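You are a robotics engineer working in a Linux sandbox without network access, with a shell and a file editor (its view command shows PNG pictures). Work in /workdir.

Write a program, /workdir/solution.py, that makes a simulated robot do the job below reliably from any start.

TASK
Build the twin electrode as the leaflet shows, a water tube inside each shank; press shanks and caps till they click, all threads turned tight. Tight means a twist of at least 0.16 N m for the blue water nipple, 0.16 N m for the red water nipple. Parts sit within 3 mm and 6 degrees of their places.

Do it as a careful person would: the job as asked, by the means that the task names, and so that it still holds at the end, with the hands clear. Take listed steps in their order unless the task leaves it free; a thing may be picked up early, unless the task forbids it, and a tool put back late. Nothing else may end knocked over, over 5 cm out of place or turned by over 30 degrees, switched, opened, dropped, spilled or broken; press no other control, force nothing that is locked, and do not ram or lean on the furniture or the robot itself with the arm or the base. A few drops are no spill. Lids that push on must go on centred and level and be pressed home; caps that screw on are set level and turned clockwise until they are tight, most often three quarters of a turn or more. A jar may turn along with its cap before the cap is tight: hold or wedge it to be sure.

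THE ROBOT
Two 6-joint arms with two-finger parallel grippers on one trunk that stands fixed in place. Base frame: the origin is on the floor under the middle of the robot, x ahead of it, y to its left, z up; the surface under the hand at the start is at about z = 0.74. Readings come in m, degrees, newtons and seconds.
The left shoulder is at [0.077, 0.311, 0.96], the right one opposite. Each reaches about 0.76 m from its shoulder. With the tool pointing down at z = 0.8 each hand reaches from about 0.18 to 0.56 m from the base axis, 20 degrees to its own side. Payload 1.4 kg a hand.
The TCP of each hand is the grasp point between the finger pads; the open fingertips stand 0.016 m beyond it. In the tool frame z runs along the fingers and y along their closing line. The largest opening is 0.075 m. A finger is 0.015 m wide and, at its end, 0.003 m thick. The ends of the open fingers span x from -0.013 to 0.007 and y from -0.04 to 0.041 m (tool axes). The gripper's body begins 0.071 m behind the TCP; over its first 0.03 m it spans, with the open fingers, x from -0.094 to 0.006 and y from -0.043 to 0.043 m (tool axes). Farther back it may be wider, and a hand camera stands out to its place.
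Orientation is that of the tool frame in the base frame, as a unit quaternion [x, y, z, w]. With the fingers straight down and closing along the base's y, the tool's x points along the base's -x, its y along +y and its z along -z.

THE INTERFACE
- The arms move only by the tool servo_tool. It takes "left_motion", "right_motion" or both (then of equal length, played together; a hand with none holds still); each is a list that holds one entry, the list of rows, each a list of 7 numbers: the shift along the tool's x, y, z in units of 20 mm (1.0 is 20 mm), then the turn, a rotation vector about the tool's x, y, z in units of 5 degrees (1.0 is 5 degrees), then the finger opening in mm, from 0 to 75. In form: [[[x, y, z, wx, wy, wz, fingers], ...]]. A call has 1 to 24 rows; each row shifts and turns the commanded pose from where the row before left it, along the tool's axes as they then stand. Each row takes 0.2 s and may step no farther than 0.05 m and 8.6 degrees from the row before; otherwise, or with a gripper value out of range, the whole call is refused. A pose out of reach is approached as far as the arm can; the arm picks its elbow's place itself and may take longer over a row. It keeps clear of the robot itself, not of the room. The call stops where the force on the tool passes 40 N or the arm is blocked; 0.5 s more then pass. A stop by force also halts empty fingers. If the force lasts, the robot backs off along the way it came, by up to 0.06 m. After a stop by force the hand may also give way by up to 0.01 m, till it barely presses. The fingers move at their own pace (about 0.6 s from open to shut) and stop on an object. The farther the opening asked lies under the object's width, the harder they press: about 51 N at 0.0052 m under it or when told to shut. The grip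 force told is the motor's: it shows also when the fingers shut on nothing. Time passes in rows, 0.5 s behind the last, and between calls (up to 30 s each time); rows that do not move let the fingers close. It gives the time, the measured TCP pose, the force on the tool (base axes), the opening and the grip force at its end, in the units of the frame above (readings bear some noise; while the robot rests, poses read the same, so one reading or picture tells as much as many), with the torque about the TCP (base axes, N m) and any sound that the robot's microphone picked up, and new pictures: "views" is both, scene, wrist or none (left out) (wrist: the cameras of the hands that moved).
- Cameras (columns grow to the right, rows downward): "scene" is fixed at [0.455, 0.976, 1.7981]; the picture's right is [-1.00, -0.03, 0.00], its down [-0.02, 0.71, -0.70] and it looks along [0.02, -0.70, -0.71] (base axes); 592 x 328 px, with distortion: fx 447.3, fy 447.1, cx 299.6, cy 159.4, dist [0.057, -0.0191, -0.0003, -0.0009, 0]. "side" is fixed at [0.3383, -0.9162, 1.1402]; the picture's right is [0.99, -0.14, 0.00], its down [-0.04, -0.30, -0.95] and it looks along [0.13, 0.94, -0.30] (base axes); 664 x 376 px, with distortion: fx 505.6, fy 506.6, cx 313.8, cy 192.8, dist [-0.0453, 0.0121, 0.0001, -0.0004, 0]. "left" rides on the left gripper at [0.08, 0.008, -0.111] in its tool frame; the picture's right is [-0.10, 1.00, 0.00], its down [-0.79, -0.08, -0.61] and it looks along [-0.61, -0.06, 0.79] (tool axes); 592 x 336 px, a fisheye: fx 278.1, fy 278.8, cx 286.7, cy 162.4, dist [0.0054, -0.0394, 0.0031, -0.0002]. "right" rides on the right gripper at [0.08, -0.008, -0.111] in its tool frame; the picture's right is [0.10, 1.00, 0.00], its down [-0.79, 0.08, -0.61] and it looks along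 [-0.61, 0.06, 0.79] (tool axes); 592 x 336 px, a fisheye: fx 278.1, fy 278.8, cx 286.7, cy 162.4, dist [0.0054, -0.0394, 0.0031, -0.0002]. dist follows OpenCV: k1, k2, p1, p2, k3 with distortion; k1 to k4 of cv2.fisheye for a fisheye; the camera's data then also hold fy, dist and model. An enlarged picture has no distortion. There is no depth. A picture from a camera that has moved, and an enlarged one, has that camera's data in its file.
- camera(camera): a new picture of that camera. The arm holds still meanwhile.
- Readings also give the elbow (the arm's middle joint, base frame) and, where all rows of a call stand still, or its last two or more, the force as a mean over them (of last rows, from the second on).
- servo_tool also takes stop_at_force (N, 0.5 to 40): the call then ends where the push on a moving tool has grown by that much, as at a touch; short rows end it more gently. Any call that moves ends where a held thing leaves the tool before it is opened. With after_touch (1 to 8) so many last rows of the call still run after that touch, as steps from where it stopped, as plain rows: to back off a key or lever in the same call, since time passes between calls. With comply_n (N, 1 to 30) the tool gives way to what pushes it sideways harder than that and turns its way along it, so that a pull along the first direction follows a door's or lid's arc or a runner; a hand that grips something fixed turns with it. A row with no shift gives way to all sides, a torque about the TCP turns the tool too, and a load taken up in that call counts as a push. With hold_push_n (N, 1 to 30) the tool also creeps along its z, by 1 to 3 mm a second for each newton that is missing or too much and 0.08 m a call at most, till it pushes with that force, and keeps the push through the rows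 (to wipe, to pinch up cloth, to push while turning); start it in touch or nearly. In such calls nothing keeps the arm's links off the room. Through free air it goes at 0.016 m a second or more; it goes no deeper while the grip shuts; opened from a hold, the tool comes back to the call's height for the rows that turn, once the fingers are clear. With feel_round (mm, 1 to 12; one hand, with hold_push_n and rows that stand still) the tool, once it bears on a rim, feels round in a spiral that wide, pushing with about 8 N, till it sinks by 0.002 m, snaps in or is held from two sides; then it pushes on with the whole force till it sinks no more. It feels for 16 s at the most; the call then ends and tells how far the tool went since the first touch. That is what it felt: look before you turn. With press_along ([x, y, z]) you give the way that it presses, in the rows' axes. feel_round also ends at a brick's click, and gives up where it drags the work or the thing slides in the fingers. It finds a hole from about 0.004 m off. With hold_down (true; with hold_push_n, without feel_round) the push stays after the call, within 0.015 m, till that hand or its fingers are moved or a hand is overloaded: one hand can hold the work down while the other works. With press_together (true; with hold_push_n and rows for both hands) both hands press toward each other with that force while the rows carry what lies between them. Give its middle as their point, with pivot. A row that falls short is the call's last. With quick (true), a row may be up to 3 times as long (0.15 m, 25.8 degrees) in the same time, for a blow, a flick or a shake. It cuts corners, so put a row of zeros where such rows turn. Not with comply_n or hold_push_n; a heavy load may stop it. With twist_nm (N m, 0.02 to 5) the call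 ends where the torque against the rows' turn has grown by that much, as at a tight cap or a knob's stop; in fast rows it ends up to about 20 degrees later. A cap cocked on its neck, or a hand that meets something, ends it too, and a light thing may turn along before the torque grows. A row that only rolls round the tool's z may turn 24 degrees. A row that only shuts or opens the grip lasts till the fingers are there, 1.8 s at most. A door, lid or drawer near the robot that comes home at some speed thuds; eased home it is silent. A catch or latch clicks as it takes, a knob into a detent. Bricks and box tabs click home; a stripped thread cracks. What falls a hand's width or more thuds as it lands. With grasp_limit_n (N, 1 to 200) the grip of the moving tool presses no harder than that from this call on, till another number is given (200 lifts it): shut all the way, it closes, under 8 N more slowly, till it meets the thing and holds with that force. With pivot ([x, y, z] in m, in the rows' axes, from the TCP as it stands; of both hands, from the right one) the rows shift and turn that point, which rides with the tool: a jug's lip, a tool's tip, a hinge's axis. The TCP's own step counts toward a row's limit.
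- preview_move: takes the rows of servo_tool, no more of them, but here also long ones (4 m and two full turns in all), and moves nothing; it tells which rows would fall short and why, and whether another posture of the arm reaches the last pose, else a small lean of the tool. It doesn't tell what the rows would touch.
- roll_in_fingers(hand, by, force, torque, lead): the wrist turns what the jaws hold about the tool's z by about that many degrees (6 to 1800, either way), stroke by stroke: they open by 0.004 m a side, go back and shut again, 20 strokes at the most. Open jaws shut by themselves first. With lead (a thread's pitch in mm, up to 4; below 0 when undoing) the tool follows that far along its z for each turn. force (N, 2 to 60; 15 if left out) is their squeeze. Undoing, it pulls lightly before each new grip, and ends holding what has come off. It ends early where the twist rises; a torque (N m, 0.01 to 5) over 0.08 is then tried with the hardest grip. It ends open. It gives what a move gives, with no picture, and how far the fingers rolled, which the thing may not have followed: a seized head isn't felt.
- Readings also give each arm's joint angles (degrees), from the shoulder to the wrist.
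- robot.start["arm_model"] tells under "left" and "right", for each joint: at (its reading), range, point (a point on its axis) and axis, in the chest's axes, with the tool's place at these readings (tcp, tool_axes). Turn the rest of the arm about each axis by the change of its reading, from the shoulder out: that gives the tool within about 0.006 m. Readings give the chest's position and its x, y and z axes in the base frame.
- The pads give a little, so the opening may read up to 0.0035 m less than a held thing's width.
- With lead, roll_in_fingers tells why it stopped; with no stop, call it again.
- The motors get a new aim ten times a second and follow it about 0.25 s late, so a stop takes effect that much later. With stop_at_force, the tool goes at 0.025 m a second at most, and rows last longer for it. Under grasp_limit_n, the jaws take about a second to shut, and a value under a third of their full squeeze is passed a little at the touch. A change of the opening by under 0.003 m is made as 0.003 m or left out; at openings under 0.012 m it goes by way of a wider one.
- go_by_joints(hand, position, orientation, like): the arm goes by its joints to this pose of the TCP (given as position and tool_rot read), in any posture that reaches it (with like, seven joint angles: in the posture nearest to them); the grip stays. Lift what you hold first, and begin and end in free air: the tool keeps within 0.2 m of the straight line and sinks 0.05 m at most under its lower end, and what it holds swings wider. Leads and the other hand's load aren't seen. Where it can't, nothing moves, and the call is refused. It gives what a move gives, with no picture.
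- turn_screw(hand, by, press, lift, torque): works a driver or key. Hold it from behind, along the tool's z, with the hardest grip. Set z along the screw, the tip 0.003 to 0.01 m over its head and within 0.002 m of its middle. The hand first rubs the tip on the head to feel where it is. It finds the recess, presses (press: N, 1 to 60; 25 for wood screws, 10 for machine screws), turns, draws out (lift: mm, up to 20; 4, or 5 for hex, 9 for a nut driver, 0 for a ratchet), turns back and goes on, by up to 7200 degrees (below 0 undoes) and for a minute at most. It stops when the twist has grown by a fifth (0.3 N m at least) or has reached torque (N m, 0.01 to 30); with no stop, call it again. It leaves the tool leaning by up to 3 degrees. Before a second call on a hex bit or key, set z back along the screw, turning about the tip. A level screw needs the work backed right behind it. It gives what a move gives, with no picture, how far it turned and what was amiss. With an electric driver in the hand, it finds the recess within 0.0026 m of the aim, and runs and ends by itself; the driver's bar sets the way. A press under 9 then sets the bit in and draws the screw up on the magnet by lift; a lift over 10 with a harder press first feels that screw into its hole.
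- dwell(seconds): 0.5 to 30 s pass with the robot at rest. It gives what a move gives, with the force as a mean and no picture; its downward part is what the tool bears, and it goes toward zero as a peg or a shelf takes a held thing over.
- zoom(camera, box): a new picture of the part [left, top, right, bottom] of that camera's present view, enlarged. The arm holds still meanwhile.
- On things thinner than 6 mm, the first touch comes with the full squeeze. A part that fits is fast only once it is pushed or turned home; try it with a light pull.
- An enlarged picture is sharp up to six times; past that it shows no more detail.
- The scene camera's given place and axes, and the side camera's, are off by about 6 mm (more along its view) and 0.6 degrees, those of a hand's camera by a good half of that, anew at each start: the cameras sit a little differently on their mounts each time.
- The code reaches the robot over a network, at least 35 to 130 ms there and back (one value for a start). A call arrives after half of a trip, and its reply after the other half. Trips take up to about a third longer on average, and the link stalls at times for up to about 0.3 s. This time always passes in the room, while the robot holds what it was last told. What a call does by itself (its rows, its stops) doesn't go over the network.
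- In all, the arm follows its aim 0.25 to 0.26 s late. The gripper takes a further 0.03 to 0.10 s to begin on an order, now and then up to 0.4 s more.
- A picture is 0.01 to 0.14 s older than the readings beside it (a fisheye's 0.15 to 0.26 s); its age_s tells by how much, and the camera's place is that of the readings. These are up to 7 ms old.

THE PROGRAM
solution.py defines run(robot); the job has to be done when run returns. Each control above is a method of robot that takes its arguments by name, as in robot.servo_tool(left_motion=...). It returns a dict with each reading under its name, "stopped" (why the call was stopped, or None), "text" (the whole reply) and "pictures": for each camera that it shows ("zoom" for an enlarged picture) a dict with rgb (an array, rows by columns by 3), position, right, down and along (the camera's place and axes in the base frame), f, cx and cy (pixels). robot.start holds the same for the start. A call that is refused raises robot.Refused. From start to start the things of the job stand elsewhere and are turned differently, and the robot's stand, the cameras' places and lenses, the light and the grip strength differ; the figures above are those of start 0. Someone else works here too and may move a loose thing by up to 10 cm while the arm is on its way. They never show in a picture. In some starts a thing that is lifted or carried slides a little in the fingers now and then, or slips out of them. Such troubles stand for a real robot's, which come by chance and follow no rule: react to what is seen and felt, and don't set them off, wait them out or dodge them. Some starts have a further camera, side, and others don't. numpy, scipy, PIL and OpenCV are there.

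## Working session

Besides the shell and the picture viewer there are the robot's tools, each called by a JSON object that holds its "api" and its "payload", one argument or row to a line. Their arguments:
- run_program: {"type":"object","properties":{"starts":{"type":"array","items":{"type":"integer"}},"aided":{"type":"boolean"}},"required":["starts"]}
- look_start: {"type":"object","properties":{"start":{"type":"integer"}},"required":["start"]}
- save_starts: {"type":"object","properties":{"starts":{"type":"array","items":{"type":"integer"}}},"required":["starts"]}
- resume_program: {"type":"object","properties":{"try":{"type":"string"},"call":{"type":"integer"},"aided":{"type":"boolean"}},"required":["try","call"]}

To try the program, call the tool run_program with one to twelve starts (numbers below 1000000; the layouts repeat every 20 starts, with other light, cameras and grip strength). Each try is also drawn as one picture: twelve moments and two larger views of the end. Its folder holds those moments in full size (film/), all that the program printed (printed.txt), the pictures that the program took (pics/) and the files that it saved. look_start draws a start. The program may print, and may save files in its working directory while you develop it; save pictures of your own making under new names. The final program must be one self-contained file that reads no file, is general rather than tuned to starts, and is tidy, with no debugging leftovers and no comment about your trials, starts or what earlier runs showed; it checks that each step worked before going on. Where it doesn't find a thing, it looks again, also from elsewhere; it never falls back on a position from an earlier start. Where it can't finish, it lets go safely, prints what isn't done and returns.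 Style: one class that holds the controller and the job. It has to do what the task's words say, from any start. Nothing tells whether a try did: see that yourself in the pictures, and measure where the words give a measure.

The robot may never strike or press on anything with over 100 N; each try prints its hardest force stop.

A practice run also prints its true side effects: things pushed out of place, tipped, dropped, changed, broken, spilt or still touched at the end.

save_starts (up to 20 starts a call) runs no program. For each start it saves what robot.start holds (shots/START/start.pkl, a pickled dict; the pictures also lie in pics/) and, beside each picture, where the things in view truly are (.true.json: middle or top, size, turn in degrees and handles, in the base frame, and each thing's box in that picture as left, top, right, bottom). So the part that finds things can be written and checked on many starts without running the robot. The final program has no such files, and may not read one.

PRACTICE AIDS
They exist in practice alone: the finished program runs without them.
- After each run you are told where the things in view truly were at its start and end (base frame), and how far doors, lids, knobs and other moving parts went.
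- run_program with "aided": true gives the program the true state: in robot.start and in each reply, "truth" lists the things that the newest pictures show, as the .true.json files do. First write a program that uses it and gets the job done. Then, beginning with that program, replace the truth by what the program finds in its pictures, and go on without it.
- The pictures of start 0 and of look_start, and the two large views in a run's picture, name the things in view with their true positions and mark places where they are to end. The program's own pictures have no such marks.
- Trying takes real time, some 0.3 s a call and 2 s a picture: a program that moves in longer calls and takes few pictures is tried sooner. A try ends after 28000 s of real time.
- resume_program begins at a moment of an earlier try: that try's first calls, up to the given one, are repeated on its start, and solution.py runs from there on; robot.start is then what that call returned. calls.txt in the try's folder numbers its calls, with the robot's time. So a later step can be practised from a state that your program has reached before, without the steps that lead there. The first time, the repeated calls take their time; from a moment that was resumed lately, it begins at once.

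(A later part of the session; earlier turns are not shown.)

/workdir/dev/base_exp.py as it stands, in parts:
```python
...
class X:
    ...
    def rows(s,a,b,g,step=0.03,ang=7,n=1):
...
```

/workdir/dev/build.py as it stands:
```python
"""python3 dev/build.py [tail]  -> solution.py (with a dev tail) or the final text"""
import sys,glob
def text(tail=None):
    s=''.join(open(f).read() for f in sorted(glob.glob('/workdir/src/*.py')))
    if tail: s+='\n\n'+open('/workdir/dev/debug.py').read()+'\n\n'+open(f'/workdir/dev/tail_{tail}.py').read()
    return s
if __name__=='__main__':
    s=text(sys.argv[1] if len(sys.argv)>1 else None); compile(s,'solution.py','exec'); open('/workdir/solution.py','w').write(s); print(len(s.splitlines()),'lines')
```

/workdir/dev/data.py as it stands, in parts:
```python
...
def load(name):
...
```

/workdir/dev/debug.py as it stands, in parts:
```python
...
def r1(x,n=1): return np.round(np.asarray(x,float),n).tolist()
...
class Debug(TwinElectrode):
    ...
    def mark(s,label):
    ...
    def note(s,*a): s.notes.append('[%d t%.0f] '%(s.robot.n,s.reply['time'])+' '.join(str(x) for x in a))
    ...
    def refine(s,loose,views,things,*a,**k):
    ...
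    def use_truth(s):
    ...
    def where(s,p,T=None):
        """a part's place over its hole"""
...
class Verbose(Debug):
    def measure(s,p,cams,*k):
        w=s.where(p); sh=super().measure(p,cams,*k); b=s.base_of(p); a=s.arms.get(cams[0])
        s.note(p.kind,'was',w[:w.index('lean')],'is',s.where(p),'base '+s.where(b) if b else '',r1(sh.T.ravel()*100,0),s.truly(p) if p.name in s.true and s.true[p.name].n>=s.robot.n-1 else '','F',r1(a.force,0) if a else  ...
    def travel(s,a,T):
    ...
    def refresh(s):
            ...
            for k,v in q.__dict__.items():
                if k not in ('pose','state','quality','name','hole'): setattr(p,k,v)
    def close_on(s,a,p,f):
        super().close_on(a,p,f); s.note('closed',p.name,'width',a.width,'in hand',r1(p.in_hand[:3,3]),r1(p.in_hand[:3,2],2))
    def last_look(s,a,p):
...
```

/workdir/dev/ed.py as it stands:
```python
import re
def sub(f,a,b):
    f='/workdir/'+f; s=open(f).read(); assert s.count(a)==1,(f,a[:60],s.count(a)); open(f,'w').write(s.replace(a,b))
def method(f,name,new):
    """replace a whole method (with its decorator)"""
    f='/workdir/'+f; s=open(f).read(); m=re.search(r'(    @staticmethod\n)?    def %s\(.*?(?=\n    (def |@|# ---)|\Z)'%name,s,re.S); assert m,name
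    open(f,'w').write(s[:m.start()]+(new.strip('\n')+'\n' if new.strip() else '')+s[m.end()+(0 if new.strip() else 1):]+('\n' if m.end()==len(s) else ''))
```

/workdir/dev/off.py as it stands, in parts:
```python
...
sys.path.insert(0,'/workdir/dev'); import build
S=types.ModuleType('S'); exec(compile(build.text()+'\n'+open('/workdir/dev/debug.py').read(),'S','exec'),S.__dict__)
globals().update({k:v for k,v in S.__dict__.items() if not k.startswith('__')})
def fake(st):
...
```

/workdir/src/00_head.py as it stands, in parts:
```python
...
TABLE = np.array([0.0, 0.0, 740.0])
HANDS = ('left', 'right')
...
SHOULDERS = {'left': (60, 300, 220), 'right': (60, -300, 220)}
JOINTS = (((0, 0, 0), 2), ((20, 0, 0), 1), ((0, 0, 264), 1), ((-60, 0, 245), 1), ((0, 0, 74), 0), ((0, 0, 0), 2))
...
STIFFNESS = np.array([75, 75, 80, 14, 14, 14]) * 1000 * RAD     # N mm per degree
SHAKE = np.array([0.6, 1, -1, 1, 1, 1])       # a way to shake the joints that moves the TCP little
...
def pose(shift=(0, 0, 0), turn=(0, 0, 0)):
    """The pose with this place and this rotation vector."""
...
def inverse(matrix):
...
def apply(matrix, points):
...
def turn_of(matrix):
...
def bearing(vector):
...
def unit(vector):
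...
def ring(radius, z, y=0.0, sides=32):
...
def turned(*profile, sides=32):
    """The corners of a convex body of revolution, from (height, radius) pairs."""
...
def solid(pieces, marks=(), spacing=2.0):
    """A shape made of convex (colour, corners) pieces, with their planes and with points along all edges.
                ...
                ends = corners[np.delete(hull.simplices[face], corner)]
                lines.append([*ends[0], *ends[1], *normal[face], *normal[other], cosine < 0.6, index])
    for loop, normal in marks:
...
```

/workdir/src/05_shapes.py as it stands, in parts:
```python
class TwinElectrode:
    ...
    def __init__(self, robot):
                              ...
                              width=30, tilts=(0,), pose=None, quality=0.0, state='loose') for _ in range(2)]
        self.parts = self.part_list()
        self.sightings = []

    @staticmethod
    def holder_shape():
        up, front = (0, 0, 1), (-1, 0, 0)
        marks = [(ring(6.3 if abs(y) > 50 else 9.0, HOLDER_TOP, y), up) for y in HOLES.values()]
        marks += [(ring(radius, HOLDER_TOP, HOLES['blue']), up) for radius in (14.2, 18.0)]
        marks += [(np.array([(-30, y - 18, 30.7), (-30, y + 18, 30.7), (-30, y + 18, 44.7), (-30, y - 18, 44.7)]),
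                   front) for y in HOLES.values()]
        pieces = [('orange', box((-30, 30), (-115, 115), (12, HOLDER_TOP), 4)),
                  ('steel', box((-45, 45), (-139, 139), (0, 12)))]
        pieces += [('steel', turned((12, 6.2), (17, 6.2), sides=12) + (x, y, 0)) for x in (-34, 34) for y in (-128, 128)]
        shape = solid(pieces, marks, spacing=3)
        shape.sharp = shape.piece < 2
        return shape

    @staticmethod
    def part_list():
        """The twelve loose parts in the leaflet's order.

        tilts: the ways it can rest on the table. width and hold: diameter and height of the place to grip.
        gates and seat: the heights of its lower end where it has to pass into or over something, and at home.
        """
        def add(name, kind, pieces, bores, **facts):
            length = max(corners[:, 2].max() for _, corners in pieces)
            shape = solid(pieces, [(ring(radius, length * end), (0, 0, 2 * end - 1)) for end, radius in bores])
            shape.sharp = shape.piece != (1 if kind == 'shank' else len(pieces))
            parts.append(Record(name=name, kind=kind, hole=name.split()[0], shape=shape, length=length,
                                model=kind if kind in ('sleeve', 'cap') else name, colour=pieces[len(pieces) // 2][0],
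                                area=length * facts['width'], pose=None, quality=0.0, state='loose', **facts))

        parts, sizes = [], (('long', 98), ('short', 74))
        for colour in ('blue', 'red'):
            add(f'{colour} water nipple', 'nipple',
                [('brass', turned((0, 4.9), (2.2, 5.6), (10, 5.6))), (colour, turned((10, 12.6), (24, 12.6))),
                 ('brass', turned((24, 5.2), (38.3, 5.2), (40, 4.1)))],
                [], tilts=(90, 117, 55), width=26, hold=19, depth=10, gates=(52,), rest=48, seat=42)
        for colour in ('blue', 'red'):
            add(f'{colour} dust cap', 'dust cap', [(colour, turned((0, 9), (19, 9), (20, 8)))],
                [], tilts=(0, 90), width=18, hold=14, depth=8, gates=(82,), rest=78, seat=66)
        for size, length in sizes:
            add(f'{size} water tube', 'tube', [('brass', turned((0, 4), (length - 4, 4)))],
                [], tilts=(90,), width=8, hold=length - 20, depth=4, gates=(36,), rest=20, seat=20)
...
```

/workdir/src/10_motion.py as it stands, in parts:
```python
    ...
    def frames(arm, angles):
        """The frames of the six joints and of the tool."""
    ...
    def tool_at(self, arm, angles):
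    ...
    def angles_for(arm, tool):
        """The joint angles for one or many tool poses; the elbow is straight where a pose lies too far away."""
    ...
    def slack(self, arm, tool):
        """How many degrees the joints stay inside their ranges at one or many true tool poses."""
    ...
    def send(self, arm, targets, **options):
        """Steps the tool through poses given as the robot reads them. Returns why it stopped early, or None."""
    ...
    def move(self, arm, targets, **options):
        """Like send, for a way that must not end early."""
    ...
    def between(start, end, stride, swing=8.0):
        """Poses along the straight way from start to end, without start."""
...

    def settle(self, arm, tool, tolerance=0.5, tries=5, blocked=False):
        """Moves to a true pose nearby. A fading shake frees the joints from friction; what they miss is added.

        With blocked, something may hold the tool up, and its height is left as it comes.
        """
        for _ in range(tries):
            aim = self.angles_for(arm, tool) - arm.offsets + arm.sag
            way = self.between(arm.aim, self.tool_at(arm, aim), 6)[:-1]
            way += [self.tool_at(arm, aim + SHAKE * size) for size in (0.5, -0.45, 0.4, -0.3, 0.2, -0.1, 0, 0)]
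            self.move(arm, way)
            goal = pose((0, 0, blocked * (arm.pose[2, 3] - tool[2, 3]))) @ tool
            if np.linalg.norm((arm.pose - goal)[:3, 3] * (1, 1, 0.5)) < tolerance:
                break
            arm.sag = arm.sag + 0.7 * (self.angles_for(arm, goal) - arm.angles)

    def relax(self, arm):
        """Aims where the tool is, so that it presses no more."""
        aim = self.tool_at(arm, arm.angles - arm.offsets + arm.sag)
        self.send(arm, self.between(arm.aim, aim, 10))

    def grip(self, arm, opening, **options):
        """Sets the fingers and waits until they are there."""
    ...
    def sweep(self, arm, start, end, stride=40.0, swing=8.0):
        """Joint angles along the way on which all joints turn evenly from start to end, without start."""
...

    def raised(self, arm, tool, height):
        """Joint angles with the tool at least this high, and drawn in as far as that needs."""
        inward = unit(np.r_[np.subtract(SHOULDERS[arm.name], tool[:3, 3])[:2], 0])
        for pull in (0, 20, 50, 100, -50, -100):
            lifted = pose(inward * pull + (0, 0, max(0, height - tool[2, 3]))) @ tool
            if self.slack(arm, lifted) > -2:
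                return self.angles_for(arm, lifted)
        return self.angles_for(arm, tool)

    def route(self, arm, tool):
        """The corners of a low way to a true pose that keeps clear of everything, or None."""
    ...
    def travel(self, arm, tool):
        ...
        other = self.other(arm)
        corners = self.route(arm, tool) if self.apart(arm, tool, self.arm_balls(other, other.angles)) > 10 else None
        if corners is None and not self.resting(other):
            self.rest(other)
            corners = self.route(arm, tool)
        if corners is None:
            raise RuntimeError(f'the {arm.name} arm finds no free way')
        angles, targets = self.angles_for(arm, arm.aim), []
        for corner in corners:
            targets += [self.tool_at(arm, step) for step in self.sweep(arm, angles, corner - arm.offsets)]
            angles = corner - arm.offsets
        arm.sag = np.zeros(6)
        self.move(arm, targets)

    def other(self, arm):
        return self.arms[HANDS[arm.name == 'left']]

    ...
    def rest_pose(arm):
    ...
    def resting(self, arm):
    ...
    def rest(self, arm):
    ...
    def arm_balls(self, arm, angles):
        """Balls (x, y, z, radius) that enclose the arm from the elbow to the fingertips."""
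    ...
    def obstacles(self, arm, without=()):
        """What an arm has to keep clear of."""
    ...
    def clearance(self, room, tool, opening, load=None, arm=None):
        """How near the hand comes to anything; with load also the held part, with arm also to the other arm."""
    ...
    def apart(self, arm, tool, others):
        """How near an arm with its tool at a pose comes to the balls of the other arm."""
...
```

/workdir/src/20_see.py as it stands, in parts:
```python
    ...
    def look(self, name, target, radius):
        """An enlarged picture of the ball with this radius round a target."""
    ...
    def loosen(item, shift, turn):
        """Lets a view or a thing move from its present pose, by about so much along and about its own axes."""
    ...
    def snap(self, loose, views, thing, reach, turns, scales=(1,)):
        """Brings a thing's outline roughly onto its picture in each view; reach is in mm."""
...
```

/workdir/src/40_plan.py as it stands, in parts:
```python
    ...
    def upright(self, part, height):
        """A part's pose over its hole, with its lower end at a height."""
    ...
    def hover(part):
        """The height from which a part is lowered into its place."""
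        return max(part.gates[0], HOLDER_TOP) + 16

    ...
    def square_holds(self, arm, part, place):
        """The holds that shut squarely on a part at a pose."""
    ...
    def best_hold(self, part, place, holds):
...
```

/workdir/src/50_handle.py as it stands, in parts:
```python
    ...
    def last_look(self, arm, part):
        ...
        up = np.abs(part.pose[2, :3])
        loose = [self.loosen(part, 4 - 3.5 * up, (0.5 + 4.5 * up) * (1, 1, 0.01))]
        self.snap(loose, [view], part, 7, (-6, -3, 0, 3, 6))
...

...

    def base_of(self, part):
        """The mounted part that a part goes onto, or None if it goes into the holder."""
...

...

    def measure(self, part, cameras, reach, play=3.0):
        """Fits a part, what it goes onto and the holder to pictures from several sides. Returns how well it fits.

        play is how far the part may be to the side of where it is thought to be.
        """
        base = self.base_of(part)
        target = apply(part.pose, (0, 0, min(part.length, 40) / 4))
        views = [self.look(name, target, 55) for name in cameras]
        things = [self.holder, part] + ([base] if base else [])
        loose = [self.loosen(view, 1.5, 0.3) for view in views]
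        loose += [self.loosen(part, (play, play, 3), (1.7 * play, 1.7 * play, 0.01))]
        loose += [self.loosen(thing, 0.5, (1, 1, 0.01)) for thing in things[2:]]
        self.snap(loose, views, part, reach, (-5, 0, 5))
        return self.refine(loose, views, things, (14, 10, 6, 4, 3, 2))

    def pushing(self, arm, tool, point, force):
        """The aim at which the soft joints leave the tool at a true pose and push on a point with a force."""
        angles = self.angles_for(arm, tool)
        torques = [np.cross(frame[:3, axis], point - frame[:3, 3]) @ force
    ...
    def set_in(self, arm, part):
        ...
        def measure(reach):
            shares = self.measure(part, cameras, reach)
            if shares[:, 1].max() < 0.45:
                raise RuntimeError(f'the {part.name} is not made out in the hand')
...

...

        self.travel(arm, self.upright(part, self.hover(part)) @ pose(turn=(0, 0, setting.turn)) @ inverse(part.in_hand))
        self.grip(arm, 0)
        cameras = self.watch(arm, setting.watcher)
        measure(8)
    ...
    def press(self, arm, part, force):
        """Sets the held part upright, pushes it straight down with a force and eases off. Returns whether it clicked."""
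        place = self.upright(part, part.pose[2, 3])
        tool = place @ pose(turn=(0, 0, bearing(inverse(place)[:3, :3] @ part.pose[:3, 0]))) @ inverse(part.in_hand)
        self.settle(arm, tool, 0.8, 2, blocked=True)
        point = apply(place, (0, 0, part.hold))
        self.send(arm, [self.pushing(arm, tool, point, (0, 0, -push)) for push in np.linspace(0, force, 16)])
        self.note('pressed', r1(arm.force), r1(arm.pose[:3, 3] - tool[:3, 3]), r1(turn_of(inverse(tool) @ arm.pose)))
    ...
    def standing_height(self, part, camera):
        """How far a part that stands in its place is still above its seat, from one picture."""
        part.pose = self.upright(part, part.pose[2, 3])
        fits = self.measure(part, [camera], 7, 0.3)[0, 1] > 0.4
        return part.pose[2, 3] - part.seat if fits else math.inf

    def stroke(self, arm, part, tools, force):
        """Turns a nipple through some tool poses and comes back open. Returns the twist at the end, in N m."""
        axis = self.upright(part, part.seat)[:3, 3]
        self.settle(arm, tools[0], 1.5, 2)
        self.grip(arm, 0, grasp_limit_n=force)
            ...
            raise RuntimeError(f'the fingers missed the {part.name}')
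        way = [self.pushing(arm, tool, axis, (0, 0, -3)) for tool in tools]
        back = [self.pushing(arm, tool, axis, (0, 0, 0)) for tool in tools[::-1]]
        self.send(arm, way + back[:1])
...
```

View /workdir/dev/t.png

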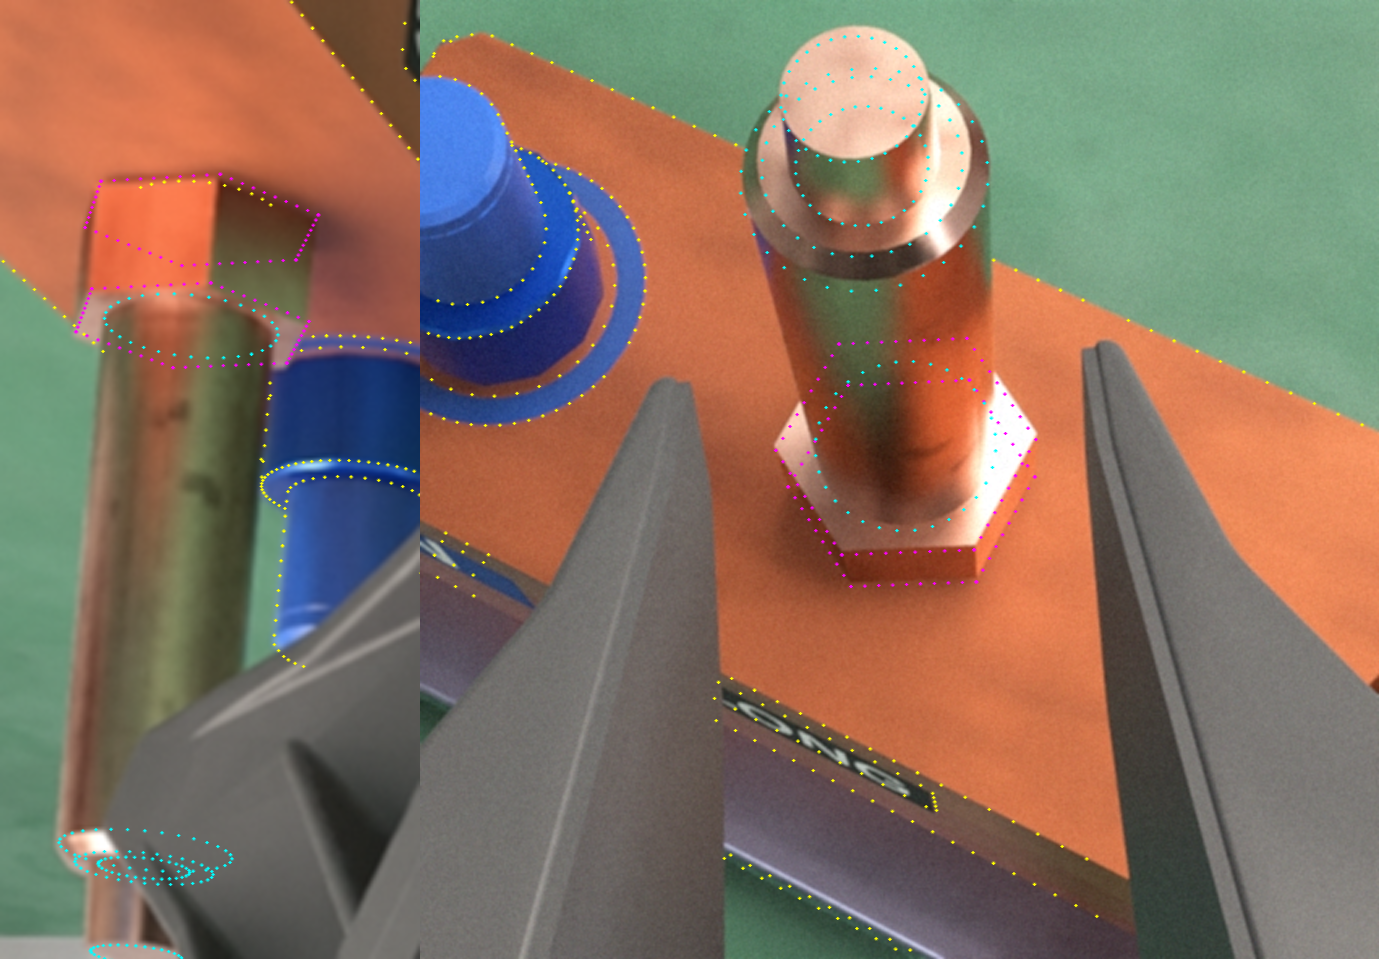

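```bash
cd /workdir; export OMP_NUM_THREADS=1 OPENBLAS_NUM_THREADS=1; cat > dev/sag.py <<'E'
from off import *
d=fake(0); rows=[]
def rd(r,h):
    T=pose(np.multiply(r[h+'_position'],1000)-TABLE); T[:3,:3]=Rotation.from_quat(r[h+'_tool_rot']).as_matrix(); return T
for run,mk in (('013_start0',None),('018_start0',('013_start0',98)),('019_start0',('018_start0',221)),('020_start0',('019_start0',278)),('010_start21',None),('010_start47',None)):
    z=pickle.load(open(f'/workdir/runs/{run}/log.pkl','rb'))
    if mk: aim={h:a.aim for h,a in pickle.load(open(f'/workdir/runs/{mk[0]}/mark_{mk[1]}.pkl','rb'))['arms'].items()}
    else: aim=None
    for n,name,k,r in z['calls']:
        if name!='servo_tool': continue
        h='left' if 'left_motion' in k else 'right'; R=np.array(k[h+'_motion'][0])
        if aim is None:
            if not run.endswith('start0'): break
            aim={x:d.arms[x].reading for x in HANDS}
        for q in R: aim[h]=aim[h]@pose(q[:3]*20,q[3:6]*5)
        if r['stopped'] or any('out of reach' in x for x in r): aim[h]=rd(r,h); continue
        a=d.arms[h]; qa,qr=d.angles_for(a,aim[h]),d.angles_for(a,rd(r,h))
        if np.abs(r[h+'_ft_force'][2])<3 and np.abs(R[-2:,:6]).max()<.2:
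            rows.append((run[:3],n,h,qr,qa-qr,rd(r,h)[:3,3]-aim[h][:3,3],r[h+'_ft_force'],R[-1,6]))
last=None
for x in rows:
    if last is None or np.abs(x[3]-last).max()>12: print(x[0],x[1],x[2][0],np.round(x[3]).astype(int),np.round(x[4],2).tolist(),np.round(x[5],1),int(x[7])); last=x[3]
E
cd dev; python3 sag.py
```

```text
013 7 l [-34  25  94  33   0  -1] [-0.27, 0.22, -0.33, 0.05, -0.32, -0.13] [-0.4  1.8 -0.1] 75
013 10 l [-39  48  49  68 -12 -43] [-0.18, 0.93, -1.47, 1.23, -0.14, -0.45] [1.  1.  1.2] 75
013 13 l [  4  -6 134  24  40  48] [0.36, -0.13, 0.28, -0.1, 0.68, 0.44] [ 0.8 -0.3 -0.1] 75
013 16 l [-27  46  53  66  11  36] [-0.06, 0.17, -0.04, 0.25, -0.35, -0.17] [ 0.8 -0.9  1.4] 75
013 19 l [-40  22 101  25 -12 -22] [-0.25, -0.6, 0.51, -0.31, -0.52, -0.27] [ 1.   0.  -2.2] 75
013 22 l [-27  21 103  24  10  14] [0.08, -0.54, 0.15, 0.18, 0.27, 0.02] [ 0.9 -0.3 -2.9] 75
013 26 r [34 23 97 32  0  1] [0.11, 0.52, -0.61, 0.15, 0.13, -0.06] [-1.5 -1.5  0.6] 75
013 29 r [ 27  43  58  63 -12 -40] [-0.04, 0.88, -1.18, 0.92, -0.1, -0.26] [-0.4 -0.   1.8] 75
013 32 r [ -6  -5 137  19 -44 -54] [-0.31, -0.22, 0.2, 0.06, -0.36, -0.36] [ 0.7  0.8 -0.4] 75
013 35 r [40 46 53 65 12 40] [0.03, 1.05, -1.32, 0.81, 0.29, 0.35] [-1.1 -0.4  2.6] 75
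013 38 r [ 28  20 104  22 -11 -17] [-0.32, -0.35, 0.12, -0.11, -0.59, -0.53] [-0.8  0.9 -2.3] 75
013 41 r [ 40  21 103  23  11  18] [0.21, 0.42, -0.55, 0.27, 0.4, 0.28] [-0.7 -1.5  0.3] 75
013 45 l [-12  58  68  52 -27  89] [-0.12, 0.28, 0.0, -0.12, -0.3, 0.23] [0.  0.4 1.6] 44
013 52 l [-33  33 121 -33 -30 -20] [0.01, 0.09, 0.22, -0.94, 0.08, 0.1] [-0.8  0.6 -0.8] 0
013 54 r [ 14  35  87  33 -49 -60] [0.11, 0.61, -0.86, 0.34, -0.33, -0.48] [-1.8 -2.1  0.2] 75
013 57 l [-33  35 122 -36 -29 -20] [-0.07, -0.24, 0.13, -0.28, -0.05, -0.12] [-0.2  0.8 -2.2] 0
013 101 l [ -23   63   41   76  -10 -104] [-0.09, -0.31, 0.49, -0.28, -0.15, 0.11] [ 0.5  0.2 -0.5] 36
013 107 l [-25  64  43  65   7  37] [-0.17, -0.74, 1.54, -1.06, -0.1, -0.02] [1.1 0.8 0.5] 36
013 111 l [ -23   63   45   73  -10 -104] [0.07, -0.58, 0.09, 0.07, -0.0, 0.04] [-0.9 -0.3 -4.6] 0
013 115 l [-25  63  46  62   6  37] [-0.13, -0.06, 0.2, -0.15, -0.01, 0.02] [0.6 1.  0.4] 36
013 119 l [ -23   62   46   72  -10 -104] [-0.02, -0.28, -0.09, 0.69, -0.1, -0.02] [ 1.6 -0.9 -2.7] 0
013 122 l [-25  63  46  63   6  37] [-0.08, 0.02, 0.06, -0.06, 0.12, 0.17] [0.4 0.9 0.4] 0
013 127 l [ -24   62   47   72  -10 -104] [0.2, 0.2, -0.57, 0.81, -0.04, 0.03] [ 0.4 -2.3 -0.7] 0
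013 131 l [-25  61  49  61   6  37] [-0.14, 0.02, -0.2, 0.29, 0.08, -0.14] [ 1.   1.2 -0.7] 36
013 135 l [ -24   62   48   70  -10 -104] [0.09, -0.26, -0.33, 1.25, 0.12, -0.03] [ 2.7 -1.6 -3.6] 0
013 139 l [-25  61  49  61   6  37] [-0.12, 0.06, -0.05, 0.11, 0.09, -0.02] [0.9 1.  0.3] 36
013 143 l [ -24   61   49   69  -10 -104] [0.12, -0.22, -0.18, 1.31, 0.11, 0.06] [ 3.6 -2.3 -2.5] 0
013 147 l [-25  61  50  60   6  37] [-0.25, 0.03, -0.04, 0.11, -0.03, 0.01] [1.2 1.8 0.1] 36
013 151 l [ -24   61   49   69  -10 -104] [0.11, -0.33, -0.09, 1.24, 0.16, 0.07] [ 3.5 -2.1 -3.1] 0
013 155 l [-25  61  49  60   6  37] [-0.15, 0.0, 0.05, 0.07, 0.21, 0.0] [1.3 1.5 0.3] 36
013 159 l [ -23   61   49   69  -11 -104] [-0.05, -0.06, -0.33, 1.17, 0.32, -0.01] [ 3.5 -0.1 -1.9] 0
013 163 l [-25  62  49  60   6  37] [-0.14, 0.19, -0.21, 0.26, 0.09, 0.12] [1.1 1.1 0.7] 36
013 167 l [ -24   62   49   70  -11 -104] [0.06, -0.01, -0.35, 1.02, 0.36, 0.03] [ 2.7 -0.6 -1.6] 0
013 171 l [-25  61  50  59   6  36] [-0.2, 0.38, -0.54, 0.49, 0.06, -0.03] [1.3 1.6 0.9] 36
013 175 l [ -24   61   49   70  -11 -104] [0.01, -0.05, -0.26, 1.08, 0.31, -0.03] [ 3.3 -0.5 -1.5] 0
013 179 l [-25  62  49  60   6  36] [-0.19, 0.03, 0.25, -0.17, -0.02, 0.17] [1.1 1.2 1.4] 36
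013 183 l [ -24   61   50   69  -10 -104] [0.14, 0.3, -0.84, 1.69, -0.25, -0.26] [ 2.6 -3.3 -0.9] 0
013 187 l [-25  61  50  60   5  36] [-0.14, 0.23, -0.4, 0.78, 0.39, -0.04] [2.8 1.3 0.3] 36
013 191 l [ -24   61   49   69  -10 -104] [0.27, 0.03, -0.21, 1.21, -0.19, -0.21] [ 2.5 -4.4 -0.4] 0
018 107 l [-25  62  48  64   9  55] [-0.05, -0.13, 0.16, -0.04, -0.11, 0.2] [ 0.1  0.  -0.4] 36
018 110 l [ -23   63   47   70  -10 -100] [-0.03, 0.39, -0.73, 0.63, -0.28, 0.13] [ 0.1 -0.6  0.2] 36
018 114 l [-25  62  48  63   9  55] [-0.06, -0.02, 0.08, -0.07, -0.01, -0.07] [0.3 0.5 0.2] 36
018 117 l [-23  63  47  71 -10 -99] [-0.07, 0.24, -0.49, 0.34, -0.42, -0.05] [-0.5 -0.5  0. ] 36
018 121 l [-25  62  48  63   9  55] [0.0, 0.13, -0.2, 0.32, 0.04, -0.14] [ 0.8 -0.2  0.2] 36
018 124 l [-23  63  46  71 -10 -99] [-0.11, 0.17, -0.32, 0.34, -0.48, 0.07] [ 0.2 -0.6  0.2] 36
018 128 l [-25  62  49  62   9  55] [0.03, 0.2, -0.34, 1.03, 0.22, -0.16] [ 3.3 -1.   0.3] 36
018 131 l [-23  63  47  70 -10 -99] [-0.09, 0.41, -0.86, 0.71, -0.37, -0.17] [-0.2 -0.3 -0.2] 36
018 134 l [-25  62  48  63   9  55] [-0.16, 0.12, -0.31, 0.23, -0.26, 0.02] [ 0.1  0.7 -0.4] 0
018 138 l [-23  62  47  70 -10 -99] [-0.08, 0.59, -1.17, 0.99, -0.33, -0.02] [ 0.1 -0.3  0. ] 36
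018 142 l [-25  61  49  63   9  55] [-0.09, 0.39, -0.38, 0.33, -0.1, 0.03] [0.7 0.2 1.6] 36
018 145 l [-23  62  48  70 -10 -99] [-0.19, 0.91, -1.79, 1.25, -0.43, -0.12] [-0.6  0.7  0. ] 36
018 149 l [-25  61  50  62  10  55] [-0.16, 0.55, -0.95, 0.88, -0.38, -0.01] [0.7 0.  0.5] 36
018 152 l [-23  62  48  70 -10 -99] [-0.24, 0.78, -1.55, 1.14, -0.43, -0.17] [-0.1  1.   0. ] 36
018 156 l [-25  61  50  62   9  55] [-0.04, 0.55, -1.12, 1.31, 0.04, 0.11] [ 1.6 -0.3 -0.2] 36
018 159 l [-23  62  48  70 -10 -99] [-0.2, 0.75, -1.55, 1.32, -0.64, -0.14] [ 0.1 -0.2 -0.2] 36
018 163 l [-25  60  51  61  10  55] [-0.17, 1.07, -1.96, 1.81, -0.13, 0.16] [1.3 0.6 0.5] 36
018 166 l [-23  62  48  69 -10 -99] [-0.24, 1.09, -2.17, 1.83, -0.24, -0.21] [ 0.8  1.2 -0.1] 36
018 170 l [-25  61  51  60  10  54] [-0.21, 0.79, -1.43, 1.28, -0.3, 0.04] [0.9 0.6 0.4] 36
018 173 l [-23  62  47  70 -10 -99] [-0.24, 0.72, -1.39, 1.25, -0.28, -0.02] [1.1 0.9 0.1] 36
018 177 l [-23  60  52  59  -8 -59] [-0.17, 0.94, -1.8, 1.79, -0.21, 0.5] [1.9 0.  0.3] 36
018 179 l [-23  61  49  69 -10 -99] [-0.3, 1.61, -3.13, 2.31, -0.14, -0.02] [0.2 2.4 0.1] 36
018 184 l [-23  62  48  62  -8 -59] [-0.26, 1.44, -2.75, 2.33, -0.12, 0.27] [1.6 1.4 0.4] 36
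018 186 l [-23  63  46  71 -10 -99] [-0.36, 1.33, -2.59, 1.98, -0.16, -0.08] [1.  2.6 0.1] 46
018 189 l [ -3  35 102  24   1  -1] [-0.11, 0.11, -1.11, 1.4, -0.34, 0.42] [-1.2 -0.4 -3.1] 36
018 198 l [-24  48  63  49   3   7] [-0.06, 0.97, -1.96, 1.57, -0.42, 0.62] [-1.5 -0.6 -0.5] 0
018 200 r [ 19  16 109  12 -38 -36] [0.06, 0.95, -0.55, 0.28, -0.66, -0.9] [-0.5 -2.   3.6] 75
018 203 l [-23  48  67  45   6   7] [-0.05, 0.28, -1.65, 1.63, -0.2, 0.35] [-1.   0.  -4.7] 0
018 227 l [-20  48  66  48  17  23] [-0.35, 1.15, -3.09, 2.52, -0.62, 0.2] [-2.   1.9 -3.7] 36
019 222 l [-23  49  65  46   6   7] [-0.24, 1.04, -2.64, 2.0, -0.94, 0.4] [-2.8  0.3 -2.8] 0
019 247 l [ -2  14 120  30  31  61] [-0.2, 0.54, -1.81, 1.87, -0.32, 0.53] [-3.   0.2 -3.5] 26
019 257 l [-30  37  80  27   0  -3] [0.14, 1.4, -2.58, 1.77, -0.34, 0.56] [-4.8 -0.3 -0. ] 0
019 259 r [ 13  15 122   2 -39 -39] [0.14, 0.71, -0.07, -0.34, -0.61, -0.49] [ 0.4 -2.3  3.1] 75
019 262 l [-30  38  85  20   0  -4] [0.01, 0.96, -2.39, 1.72, -0.33, 0.67] [-4.6  0.8 -2.6] 0
019 280 l [-14  51  84   1   1  -2] [-0.03, 1.17, -2.67, 2.32, -0.1, 0.81] [-3.8  0.4  0.5] 37
019 290 l [-48  58  53  66 -48  89] [0.11, 1.24, -3.53, 1.89, -1.89, 0.83] [ -6.1   1.5 -10.3] 0
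019 292 r [-11  -3 110  54 -50 -69] [0.08, 1.09, -0.35, -0.05, -0.82, -0.98] [-2.8 -1.7  2.3] 75
019 295 l [-48  58  54  64 -49  90] [0.28, 1.97, -3.6, 2.09, -0.19, 0.61] [-4.8  1.2  0.2] 0
020 280 l [-14  51  85   1   1  -2] [0.05, 1.25, -2.83, 2.48, 0.03, 0.71] [-4.   0.1  0.7] 37
020 285 l [-14  61  72   3   1  -2] [-0.15, 1.05, -2.72, 2.41, -0.43, 0.68] [-3.2  0.6 -0.6] 37
020 291 l [-48  47  75  44 -46 104] [0.16, 0.36, -1.92, 0.93, -1.88, 1.1] [ -5.5   0.2 -10.8] 0
020 293 r [-12  -2 117  46 -52 -69] [0.12, 1.0, -0.18, -0.16, -0.75, -1.08] [-2.1 -1.8  2.7] 75
020 296 l [-48  47  76  43 -48 105] [0.18, 0.8, -1.92, 0.95, -0.9, 0.68] [-4.6  1.  -4.4] 0
020 338 l [-48  56  79  30 -50 106] [0.44, -0.04, -1.89, 0.5, -2.3, 1.06] [ -8.5  -0.5 -14.9] 0
```

```bash
cd /workdir; export OMP_NUM_THREADS=1 OPENBLAS_NUM_THREADS=1; cat > dev/sag2.py <<'E'
from off import *
d=fake(0)
def rd(r,h):
    T=pose(np.multiply(r[h+'_position'],1000)-TABLE); T[:3,:3]=Rotation.from_quat(r[h+'_tool_rot']).as_matrix(); return T
calls=[]
for run,lo,hi in (('013_start0',0,98),('018_start0',99,221),('019_start0',222,278),('020_start0',279,400)):
    calls+=[c for c in pickle.load(open(f'/workdir/runs/{run}/log.pkl','rb'))['calls'] if lo<=c[0]<=hi]
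for mode in ('plain','r2','r3','quat4'):
    aim={x:d.arms[x].reading for x in HANDS}; out=[]
    for n,name,k,r in calls:
        if name!='servo_tool': continue
        h='left' if 'left_motion' in k else 'right'; R=np.array(k[h+'_motion'][0])
        if mode=='r2': R=R.round(2)
        if mode=='r3': R=R.round(3)
        for q in R: aim[h]=aim[h]@pose(q[:3]*20,q[3:6]*5)
        if r['stopped']: aim[h]=rd(r,h)
        if n in (7,22,45,101,131,159,186,189,227,247,280,285): e=rd(r,h)@inverse(aim[h]); out.append('%d:%s'%(n,r1(turn_of(e),1)))
    print(mode,' '.join(out))
E
cd dev; python3 sag2.py
```

```text
plain 7:[-0.1, 0.2, 0.0] 22:[0.3, 0.1, 0.1] 45:[-0.4, -0.2, 0.3] 101:[-0.2, 0.1, 0.0] 131:[-0.4, -0.1, -0.1] 159:[-0.8, -0.2, 0.1] 186:[-0.4, -0.6, 0.3] 189:[-0.5, -0.4, 0.4] 227:[-0.8, 0.1, 0.2] 247:[-0.4, -0.3, 0.5] 280:[-0.7, -0.8, 0.5] 285:[-0.9, -0.5, 0.3]
r2 7:[-0.0, 0.0, -0.1] 22:[0.4, -0.0, 0.0] 45:[-0.2, -0.4, 0.2] 101:[-0.1, 0.0, 0.2] 131:[-0.0, -0.7, -0.4] 159:[-0.0, -1.4, -0.8] 186:[0.7, -2.2, -0.9] 189:[0.6, -1.9, -0.7] 227:[0.9, -1.8, -1.1] 247:[1.1, -2.5, -0.6] 280:[0.7, -2.7, -0.9] 285:[0.6, -2.5, -1.0]
r3 7:[-0.1, 0.2, -0.0] 22:[0.3, 0.1, 0.1] 45:[-0.4, -0.2, 0.3] 101:[-0.2, 0.1, 0.1] 131:[-0.5, -0.1, -0.0] 159:[-1.0, -0.3, 0.1] 186:[-0.7, -0.7, 0.4] 189:[-0.8, -0.5, 0.5] 227:[-1.1, -0.0, 0.3] 247:[-0.7, -0.5, 0.6] 280:[-0.9, -0.9, 0.6] 285:[-1.2, -0.7, 0.5]
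quat4 7:[-0.1, 0.2, 0.0] 22:[0.3, 0.1, 0.1] 45:[-0.4, -0.2, 0.3] 101:[-0.2, 0.1, 0.0] 131:[-0.4, -0.1, -0.1] 159:[-0.8, -0.2, 0.1] 186:[-0.4, -0.6, 0.3] 189:[-0.5, -0.4, 0.4] 227:[-0.8, 0.1, 0.2] 247:[-0.4, -0.3, 0.5] 280:[-0.7, -0.8, 0.5] 285:[-0.9, -0.5, 0.3]
```

```bash
cd /workdir; export OMP_NUM_THREADS=1 OPENBLAS_NUM_THREADS=1; cat > dev/e.py <<'E'
from ed import *
f='src/10_motion.py'
method(f,'glide','''
    def aim_for(self, arm, tool, push=0.0):
        """The pose to ask for, so that the soft joints bear their load at a true pose and push down with a force."""
        angles, point = self.angles_for(arm, tool), apply(tool, (0, 0, 10))
        force = (0, 0, (arm.load.weight if arm.load else 0) - push)
        torques = [np.cross(frame[:3, axis], point - frame[:3, 3]) @ force
                   for frame, (_, axis) in zip(self.frames(arm, angles), JOINTS)]
        return self.tool_at(arm, angles - arm.offsets + arm.sag + torques / STIFFNESS)

    def glide(self, arm, tool, stride=10.0):
        """Moves the tool straight to a true pose."""
        self.move(arm, self.between(arm.aim, self.aim_for(arm, tool), stride))
''')
method(f,'settle','''
    def settle(self, arm, tool, tolerance=0.5, tries=5, blocked=False):
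        """Moves to a true pose nearby. A fading shake frees the joints from friction; what they miss is added.

        With blocked, something may hold the tool up, and its height is left as it comes.
        """
        for _ in range(tries):
            aim = self.aim_for(arm, tool)
            shakes = self.angles_for(arm, aim) + np.outer((0.5, -0.45, 0.4, -0.3, 0.2, -0.1, 0, 0), SHAKE)
            self.move(arm, self.between(arm.aim, aim, 6)[:-1] + [self.tool_at(arm, angles) for angles in shakes])
            goal = pose((0, 0, blocked * (arm.pose[2, 3] - tool[2, 3]))) @ tool
            if np.linalg.norm((arm.pose - goal)[:3, 3] * (1, 1, 0.5)) < tolerance:
                break
            arm.sag = arm.sag + 0.7 * (self.angles_for(arm, goal) - arm.angles)
        if not (blocked or arm.load):
            # What an empty hand misses in free air is the drift of the summed steps.
            arm.aim, arm.sag = self.tool_at(arm, self.angles_for(arm, arm.aim) - arm.sag), np.zeros(6)
''')
method(f,'relax','''
    def relax(self, arm):
        """Aims where the tool is, so that it presses no more."""
        self.send(arm, self.between(arm.aim, self.aim_for(arm, arm.pose), 10))
''')
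sub(f,'''        angles, targets = self.angles_for(arm, arm.aim), []
        for corner in corners:
            targets += [self.tool_at(arm, step) for step in self.sweep(arm, angles, corner - arm.offsets)]
            angles = corner - arm.offsets
        arm.sag = np.zeros(6)
        self.move(arm, targets)
''','''        arm.sag = np.zeros(6)
        aims = [arm.aim] + [self.aim_for(arm, self.tool_at(arm, corner)) for corner in corners]
        corners = [self.angles_for(arm, aim) for aim in aims]
        self.move(arm, [self.tool_at(arm, step) for a, b in zip(corners, corners[1:]) for step in self.sweep(arm, a, b)])
''')
f='src/50_handle.py'
method(f,'pushing','')
sub(f,"        point = apply(place, (0, 0, part.hold))\n","")
sub(f,"self.pushing(arm, tool, point, (0, 0, -push))","self.aim_for(arm, tool, push)")
sub(f,"        axis = self.upright(part, part.seat)[:3, 3]\n","")
sub(f,"self.pushing(arm, tool, axis, (0, 0, -3))","self.aim_for(arm, tool, 3)")
sub(f,"self.pushing(arm, tool, axis, (0, 0, 0))","self.aim_for(arm, tool)")
method(f,'measure','''
    def measure(self, part, cameras, reach, play=3.0):
        """Fits a part, what it goes onto and the holder to pictures from several sides. Returns how well it fits.

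        play is how far the part may be to the side of where it is thought to be.
        """
        base = self.base_of(part)
        views = [self.look(name, apply(part.pose, (0, 0, part.length / 4)), 62) for name in cameras]
        moving = [part] + ([base] if base and base.kind == 'tube' else [])
        fixed = [self.holder] + [other for other in self.parts if other.state == 'home' and other.kind != 'tube'
                                 and other is not part]
        loose = [self.loosen(view, 2.5, 0.7) for view in views]
        self.refine(loose, views, fixed, (16, 10, 6))
        loose += [self.loosen(part, (play, play, 3), (1.7 * play, 1.7 * play, part.spin))]
        loose += [self.loosen(tube, 0.5, (1, 1, 0.01)) for tube in moving[1:]]
        self.snap(loose[len(views):], views, part, reach, (-5, 0, 5))
        return self.refine(loose, views, moving + fixed, (14, 10, 6, 4, 3, 2))[:, 0]
''')
sub(f,"            shares = self.measure(part, cameras, reach)\n            if shares[:, 1].max() < 0.45:","            if self.measure(part, cameras, reach).max() < 0.45:")
sub(f,'''        part.pose = self.upright(part, part.pose[2, 3])
        fits = self.measure(part, [camera], 7, 0.3)[0, 1] > 0.4
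''','''        part.pose = self.plumb(part)
        fits = self.measure(part, [camera], 7, 0.3)[0] > 0.4
''')
sub(f,'''        place = self.upright(part, part.pose[2, 3])
        tool = place @ pose(turn=(0, 0, bearing(inverse(place)[:3, :3] @ part.pose[:3, 0]))) @ inverse(part.in_hand)
''','''        tool = self.plumb(part) @ inverse(part.in_hand)
''')
sub(f,"    def base_of(self, part):",'''    def plumb(self, part):
        """A part's pose set upright over its hole, at its present height and turn."""
        return pose(self.upright(part, part.pose[2, 3])[:3, 3], (0, 0, bearing(part.pose[:3, 0])))

    def base_of(self, part):''')
sub(f,'''        self.travel(arm, self.upright(part, self.hover(part)) @ pose(turn=(0, 0, setting.turn)) @ inverse(part.in_hand))
        self.grip(arm, 0)
''','''        hover = self.upright(part, self.hover(part)) @ pose(turn=(0, 0, setting.turn)) @ inverse(part.in_hand)
        self.travel(arm, hover)
        self.settle(arm, hover, 2, 3)
''')
sub(f,"(0.5 + 4.5 * up) * (1, 1, 0.01))]","(0.5 + 4.5 * up) * (1, 1, 0) + (0, 0, part.spin))]")
sub('src/40_plan.py',"HOLDER_TOP) + 16","HOLDER_TOP) + 20")
f='src/05_shapes.py'
method(f,'part_list','''
    @staticmethod
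    def part_list():
        """The twelve loose parts in the leaflet's order.

        tilts: the ways it can rest on the table. width and hold: diameter and height of the place to grip.
        gates, rest and seat: the heights of its lower end where it has to pass into or over something, where it
        comes to rest by itself, and at home. spin: how far its turn about its own axis is fitted.
        """
        def add(name, kind, pieces, bores=(), spin=0.01, weight=0.0, **facts):
            length = max(corners[:, 2].max() for _, corners in pieces)
            shape = solid(pieces, [(ring(radius, length * end), (0, 0, 2 * end - 1)) for end, radius in bores])
            parts.append(Record(name=name, kind=kind, hole=name.split()[0], shape=shape, length=length, spin=spin,
                                model=kind if kind in ('sleeve', 'cap') else name, colour=pieces[len(pieces) // 2][0],
                                area=length * facts['width'], weight=weight, pose=None, quality=0.0, state='loose',
                                **facts))

        parts, sizes = [], (('long', 98), ('short', 74))
        for colour in ('blue', 'red'):
            add(f'{colour} water nipple', 'nipple',
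                [('brass', turned((0, 4.9), (2.2, 5.6), (10, 5.6))), (colour, turned((10, 12.6), (24, 12.6))),
                 ('brass', turned((24, 5.2), (38.3, 5.2), (40, 4.1)))],
                tilts=(90, 117, 55), width=26, hold=19, depth=10, gates=(52,), rest=48, seat=42)
        for colour in ('blue', 'red'):
            add(f'{colour} dust cap', 'dust cap', [(colour, turned((0, 9), (19, 9), (20, 8)))],
                tilts=(0, 90), width=18, hold=14, depth=8, gates=(82,), rest=78, seat=66)
        for size, length in sizes:
            add(f'{size} water tube', 'tube', [('brass', turned((0, 4), (length - 4, 4)))],
                tilts=(90,), width=8, hold=length - 20, depth=4, gates=(36,), rest=20, seat=20)
        for size, length in sizes:
            nut = apply(pose(turn=(0, 0, 30)), turned((14, 14.4), (26, 14.4), sides=6))
            add(f'{size} shank', 'shank',
                [('copper', turned((0, 7.3), (1, 8.2), (14, 8.8))), ('copper', nut),
                 ('copper', turned((26, 10), (length - 12, 10), (length - 10, 8))),
                 ('copper', turned((length - 10, 5.4), (length, 5.4)))], spin=6, weight=length / 50,
                tilts=(93,), width=20, hold=46, depth=6, gates=(length + 16, 52), rest=39.5, seat=38)
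        for size, length in sizes:
            add(f'{size} shank\\'s sleeve', 'sleeve', [('white', turned((0, 14), (24, 14)))], [(0, 10.4), (1, 10.4)],
                tilts=(0, 90), width=28, hold=16, depth=8, gates=(length + 28,), rest=64, seat=64)
        for size, length in sizes:
            add(f'{size} shank\\'s welding cap', 'cap',
                [('bronze', turned((0, 8), (13.5, 8), (16, 7.1), (18, 5.6), (20, 3)))],
                tilts=(90, 0), width=16, hold=10, depth=10, gates=(length + 38,), rest=length + 30, seat=length + 28)
        return parts
''')
sub('src/00_head.py',"[*ends[0], *ends[1], *normal[face], *normal[other], cosine < 0.6, index]","[*ends[0], *ends[1], *normal[face], *normal[other], cosine < 0.72, index]")
sub('dev/debug.py',"s.where(p),'base '+s.where(b) if b else '',r1(sh.T.ravel()*100,0)","s.where(p),'base '+s.where(b) if b and b.kind=='tube' else '',r1(sh*100,0)")
sub('dev/debug.py',"setattr(p,k,v)\n","setattr(p,k,v)\n            if p.state=='done': p.state='home'; p.pose=s.upright(p,p.seat)\n")
E
python3 dev/e.py; cat > dev/m.py <<'E'
from off import *
def marked(run,n):
    d=fake(int(run.split('start')[1])); z=pickle.load(open(f'/workdir/runs/{run}/mark_{n}.pkl','rb')); z.pop('n'); d.__dict__.update(z); d.__class__=Verbose; d.refresh(); return d
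E
cd dev; cat > t3.py <<'E'
from m import *
d=marked('020_start0',344); p=d.parts[6]
holds = [hold for arm in d.arms.values() for hold in d.square_holds(arm, p, p.pose)]
for hold in holds: hold.cost += ((hold.tilt - 10) / 12) ** 2
h = d.best_hold(p, p.pose, holds); a=h.arm; print(a.name,h.tilt,h.total,h.opening,r1(h.tool[:3,3]),r1(h.tool[:3,2],2))
a.opening=h.opening; d.arms['right'].angles=d.angles_for(d.arms['right'],d.rest_pose(d.arms['right']))
room=d.obstacles(a); T=h.tool@pose((0,0,-40))
for T0 in (a.pose,T):
    print([round(d.clearance(room,pose((0,0,z))@T0,a.opening),1) for z in range(0,120,10)],[round(d.clearance(room,T0@pose((0,0,-z)),a.opening),1) for z in range(0,120,10)],[round(d.slack(a,T0@pose((0,0,-z))),1) for z in range(0,120,20)])
E
python3 t3.py
```

```text
left 18 3.0750740565158807 50 [515.7, 33.0, 88.9] [0.27, -0.16, -0.95]
[np.float64(14.8), np.float64(18.1), np.float64(19.8), np.float64(24.6), np.float64(30.5), np.float64(36.4), 40.0, 40.0, 40.0, 40.0, 40.0, 40.0] [np.float64(14.8), np.float64(19.9), np.float64(26.9), np.float64(36.9), 40.0, 40.0, 40.0, 40.0, 40.0, 40.0, 40.0, 40.0] [np.float64(9.6), np.float64(12.8), np.float64(16.1), np.float64(19.4), np.float64(22.8), np.float64(18.8)]
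[np.float64(15.0), np.float64(15.0), np.float64(15.0), np.float64(17.9), np.float64(19.9), np.float64(26.5), np.float64(36.0), 40.0, 40.0, 40.0, 40.0, 40.0] [np.float64(15.0), np.float64(15.0), np.float64(15.0), np.float64(19.4), np.float64(20.7), np.float64(29.0), np.float64(39.0), 40.0, 40.0, 40.0, 40.0, 40.0] [np.float64(26.8), np.float64(24.4), np.float64(21.6), np.float64(18.6), np.float64(15.2), np.float64(11.5)]
```

```bash
cd /workdir; export OMP_NUM_THREADS=1 OPENBLAS_NUM_THREADS=1; cat > dev/e.py <<'E'
from ed import *
f='src/10_motion.py'
method(f,'route','''
    def route(self, arm, tool, margin):
        """The corners of a low way to a true pose that keeps a margin to everything, or None."""
        room, opening, known = self.obstacles(arm), max(arm.width, arm.opening), {}

        def free(place):
            return self.clearance(room, place, opening, arm.load, arm)

        ends = [(place[:3, 3], free(place) - 2) for place in (arm.pose, tool)]

        def clear(place):
            allowed = [gap + 0.15 * max(0, np.linalg.norm(place[:3, 3] - at) - 30) for at, gap in ends]
            return free(place) >= min(margin, *allowed)

        def passable(start, end):
            key = *start, *end
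            if key not in known:
                known[key] = all(clear(self.tool_at(arm, angles)) for angles in self.sweep(arm, start, end, 12, 5))
            return known[key]

        home = self.angles_for(arm, self.rest_pose(arm))
        for detour, height, *backs in itertools.product(([], [home]), (0, 70, 110, 150, 190, 230, 280), (0, 50), (0, 50)):
            first, last = (place @ pose((0, 0, -back)) for place, back in zip((arm.pose, tool), backs))
            if all(self.slack(arm, place) > 0 for place, back in zip((first, last), backs) if back):
                corners = [arm.angles, self.angles_for(arm, first), self.raised(arm, first, height), *detour,
                           self.raised(arm, last, height), self.angles_for(arm, last), self.angles_for(arm, tool)]
                legs = [(a, b) for a, b in zip(corners, corners[1:]) if np.abs(a - b).max() > 0.01]
                if all(passable(*leg) for leg in legs):
                    return [end for _, end in legs]
        return None
''')
method(f,'raised','''
    def raised(self, arm, tool, height):
        """Joint angles with the tool at least this high, and drawn in as far as that needs."""
        inward = unit(np.r_[np.subtract(SHOULDERS[arm.name], tool[:3, 3])[:2], 0])
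        for pull in (0, 20, 50, 100, -50, -100):
            lifted = pose(inward * pull + (0, 0, height - tool[2, 3])) @ tool
            if height > tool[2, 3] and self.slack(arm, lifted) > -2:
                return self.angles_for(arm, lifted)
        return self.angles_for(arm, tool)
''')
sub(f,'''        corners = self.route(arm, tool) if self.apart(arm, tool, self.arm_balls(other, other.angles)) > 10 else None
        if corners is None and not self.resting(other):
            self.rest(other)
            corners = self.route(arm, tool)
        if corners is None:
''','''        corners = self.route(arm, tool, 18) if self.apart(arm, tool, self.arm_balls(other, other.angles)) > 10 else None
        if corners is None and not other.load:
            self.rest(other)
        for margin in (18, 10, 3):
            corners = self.route(arm, tool, margin) if corners is None else corners
        if corners is None:
''')
E
python3 dev/e.py
cat > dev/tail_x.py <<'E'
SAVED=('019_start0',278)
class Test(Verbose):
    def one(s,p):
        h=s.plan(p); a=h.arm; s.note('PLAN',p.name,a.name,h.tilt,h.opening,r1(h.total),h.stage is not None)
        if h.stage is not None:
            s.take(p,h); s.lay_down(a,h.stage); s.rest(a); s.look('scene',p.pose[:3,3],200); s.note('staged',r1(p.pose[:3,3]),r1(p.pose[:3,2],2)); s.use_truth(); s.note('truly',r1(p.pose[:3,3]),r1(p.pose[:3,2],2)); return s.one(p)
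        s.take(p,h); cams=s.set_in(a,p); s.mark('in'); s.let_go(a); s.measure(p,cams,3); s.mark('released')
        if p.kind=='nipple': s.screw(p)
        if p.kind in ('shank','cap','dust cap'):
            a=s.regrip(p)
            for f in (12,20,28):
                c=s.press(a,p,f); s.standing_height(p,a.name)
                if c: break
            s.let_go(a); s.standing_height(p,a.name)
        p.state='home'; p.pose=s.plumb(p); s.mark('home')
    def main(s):
        s.refresh()
        for i in (6,8,10): s.one(s.parts[i])
E
python3 dev/build.py x
```

```text
1488 lines
```

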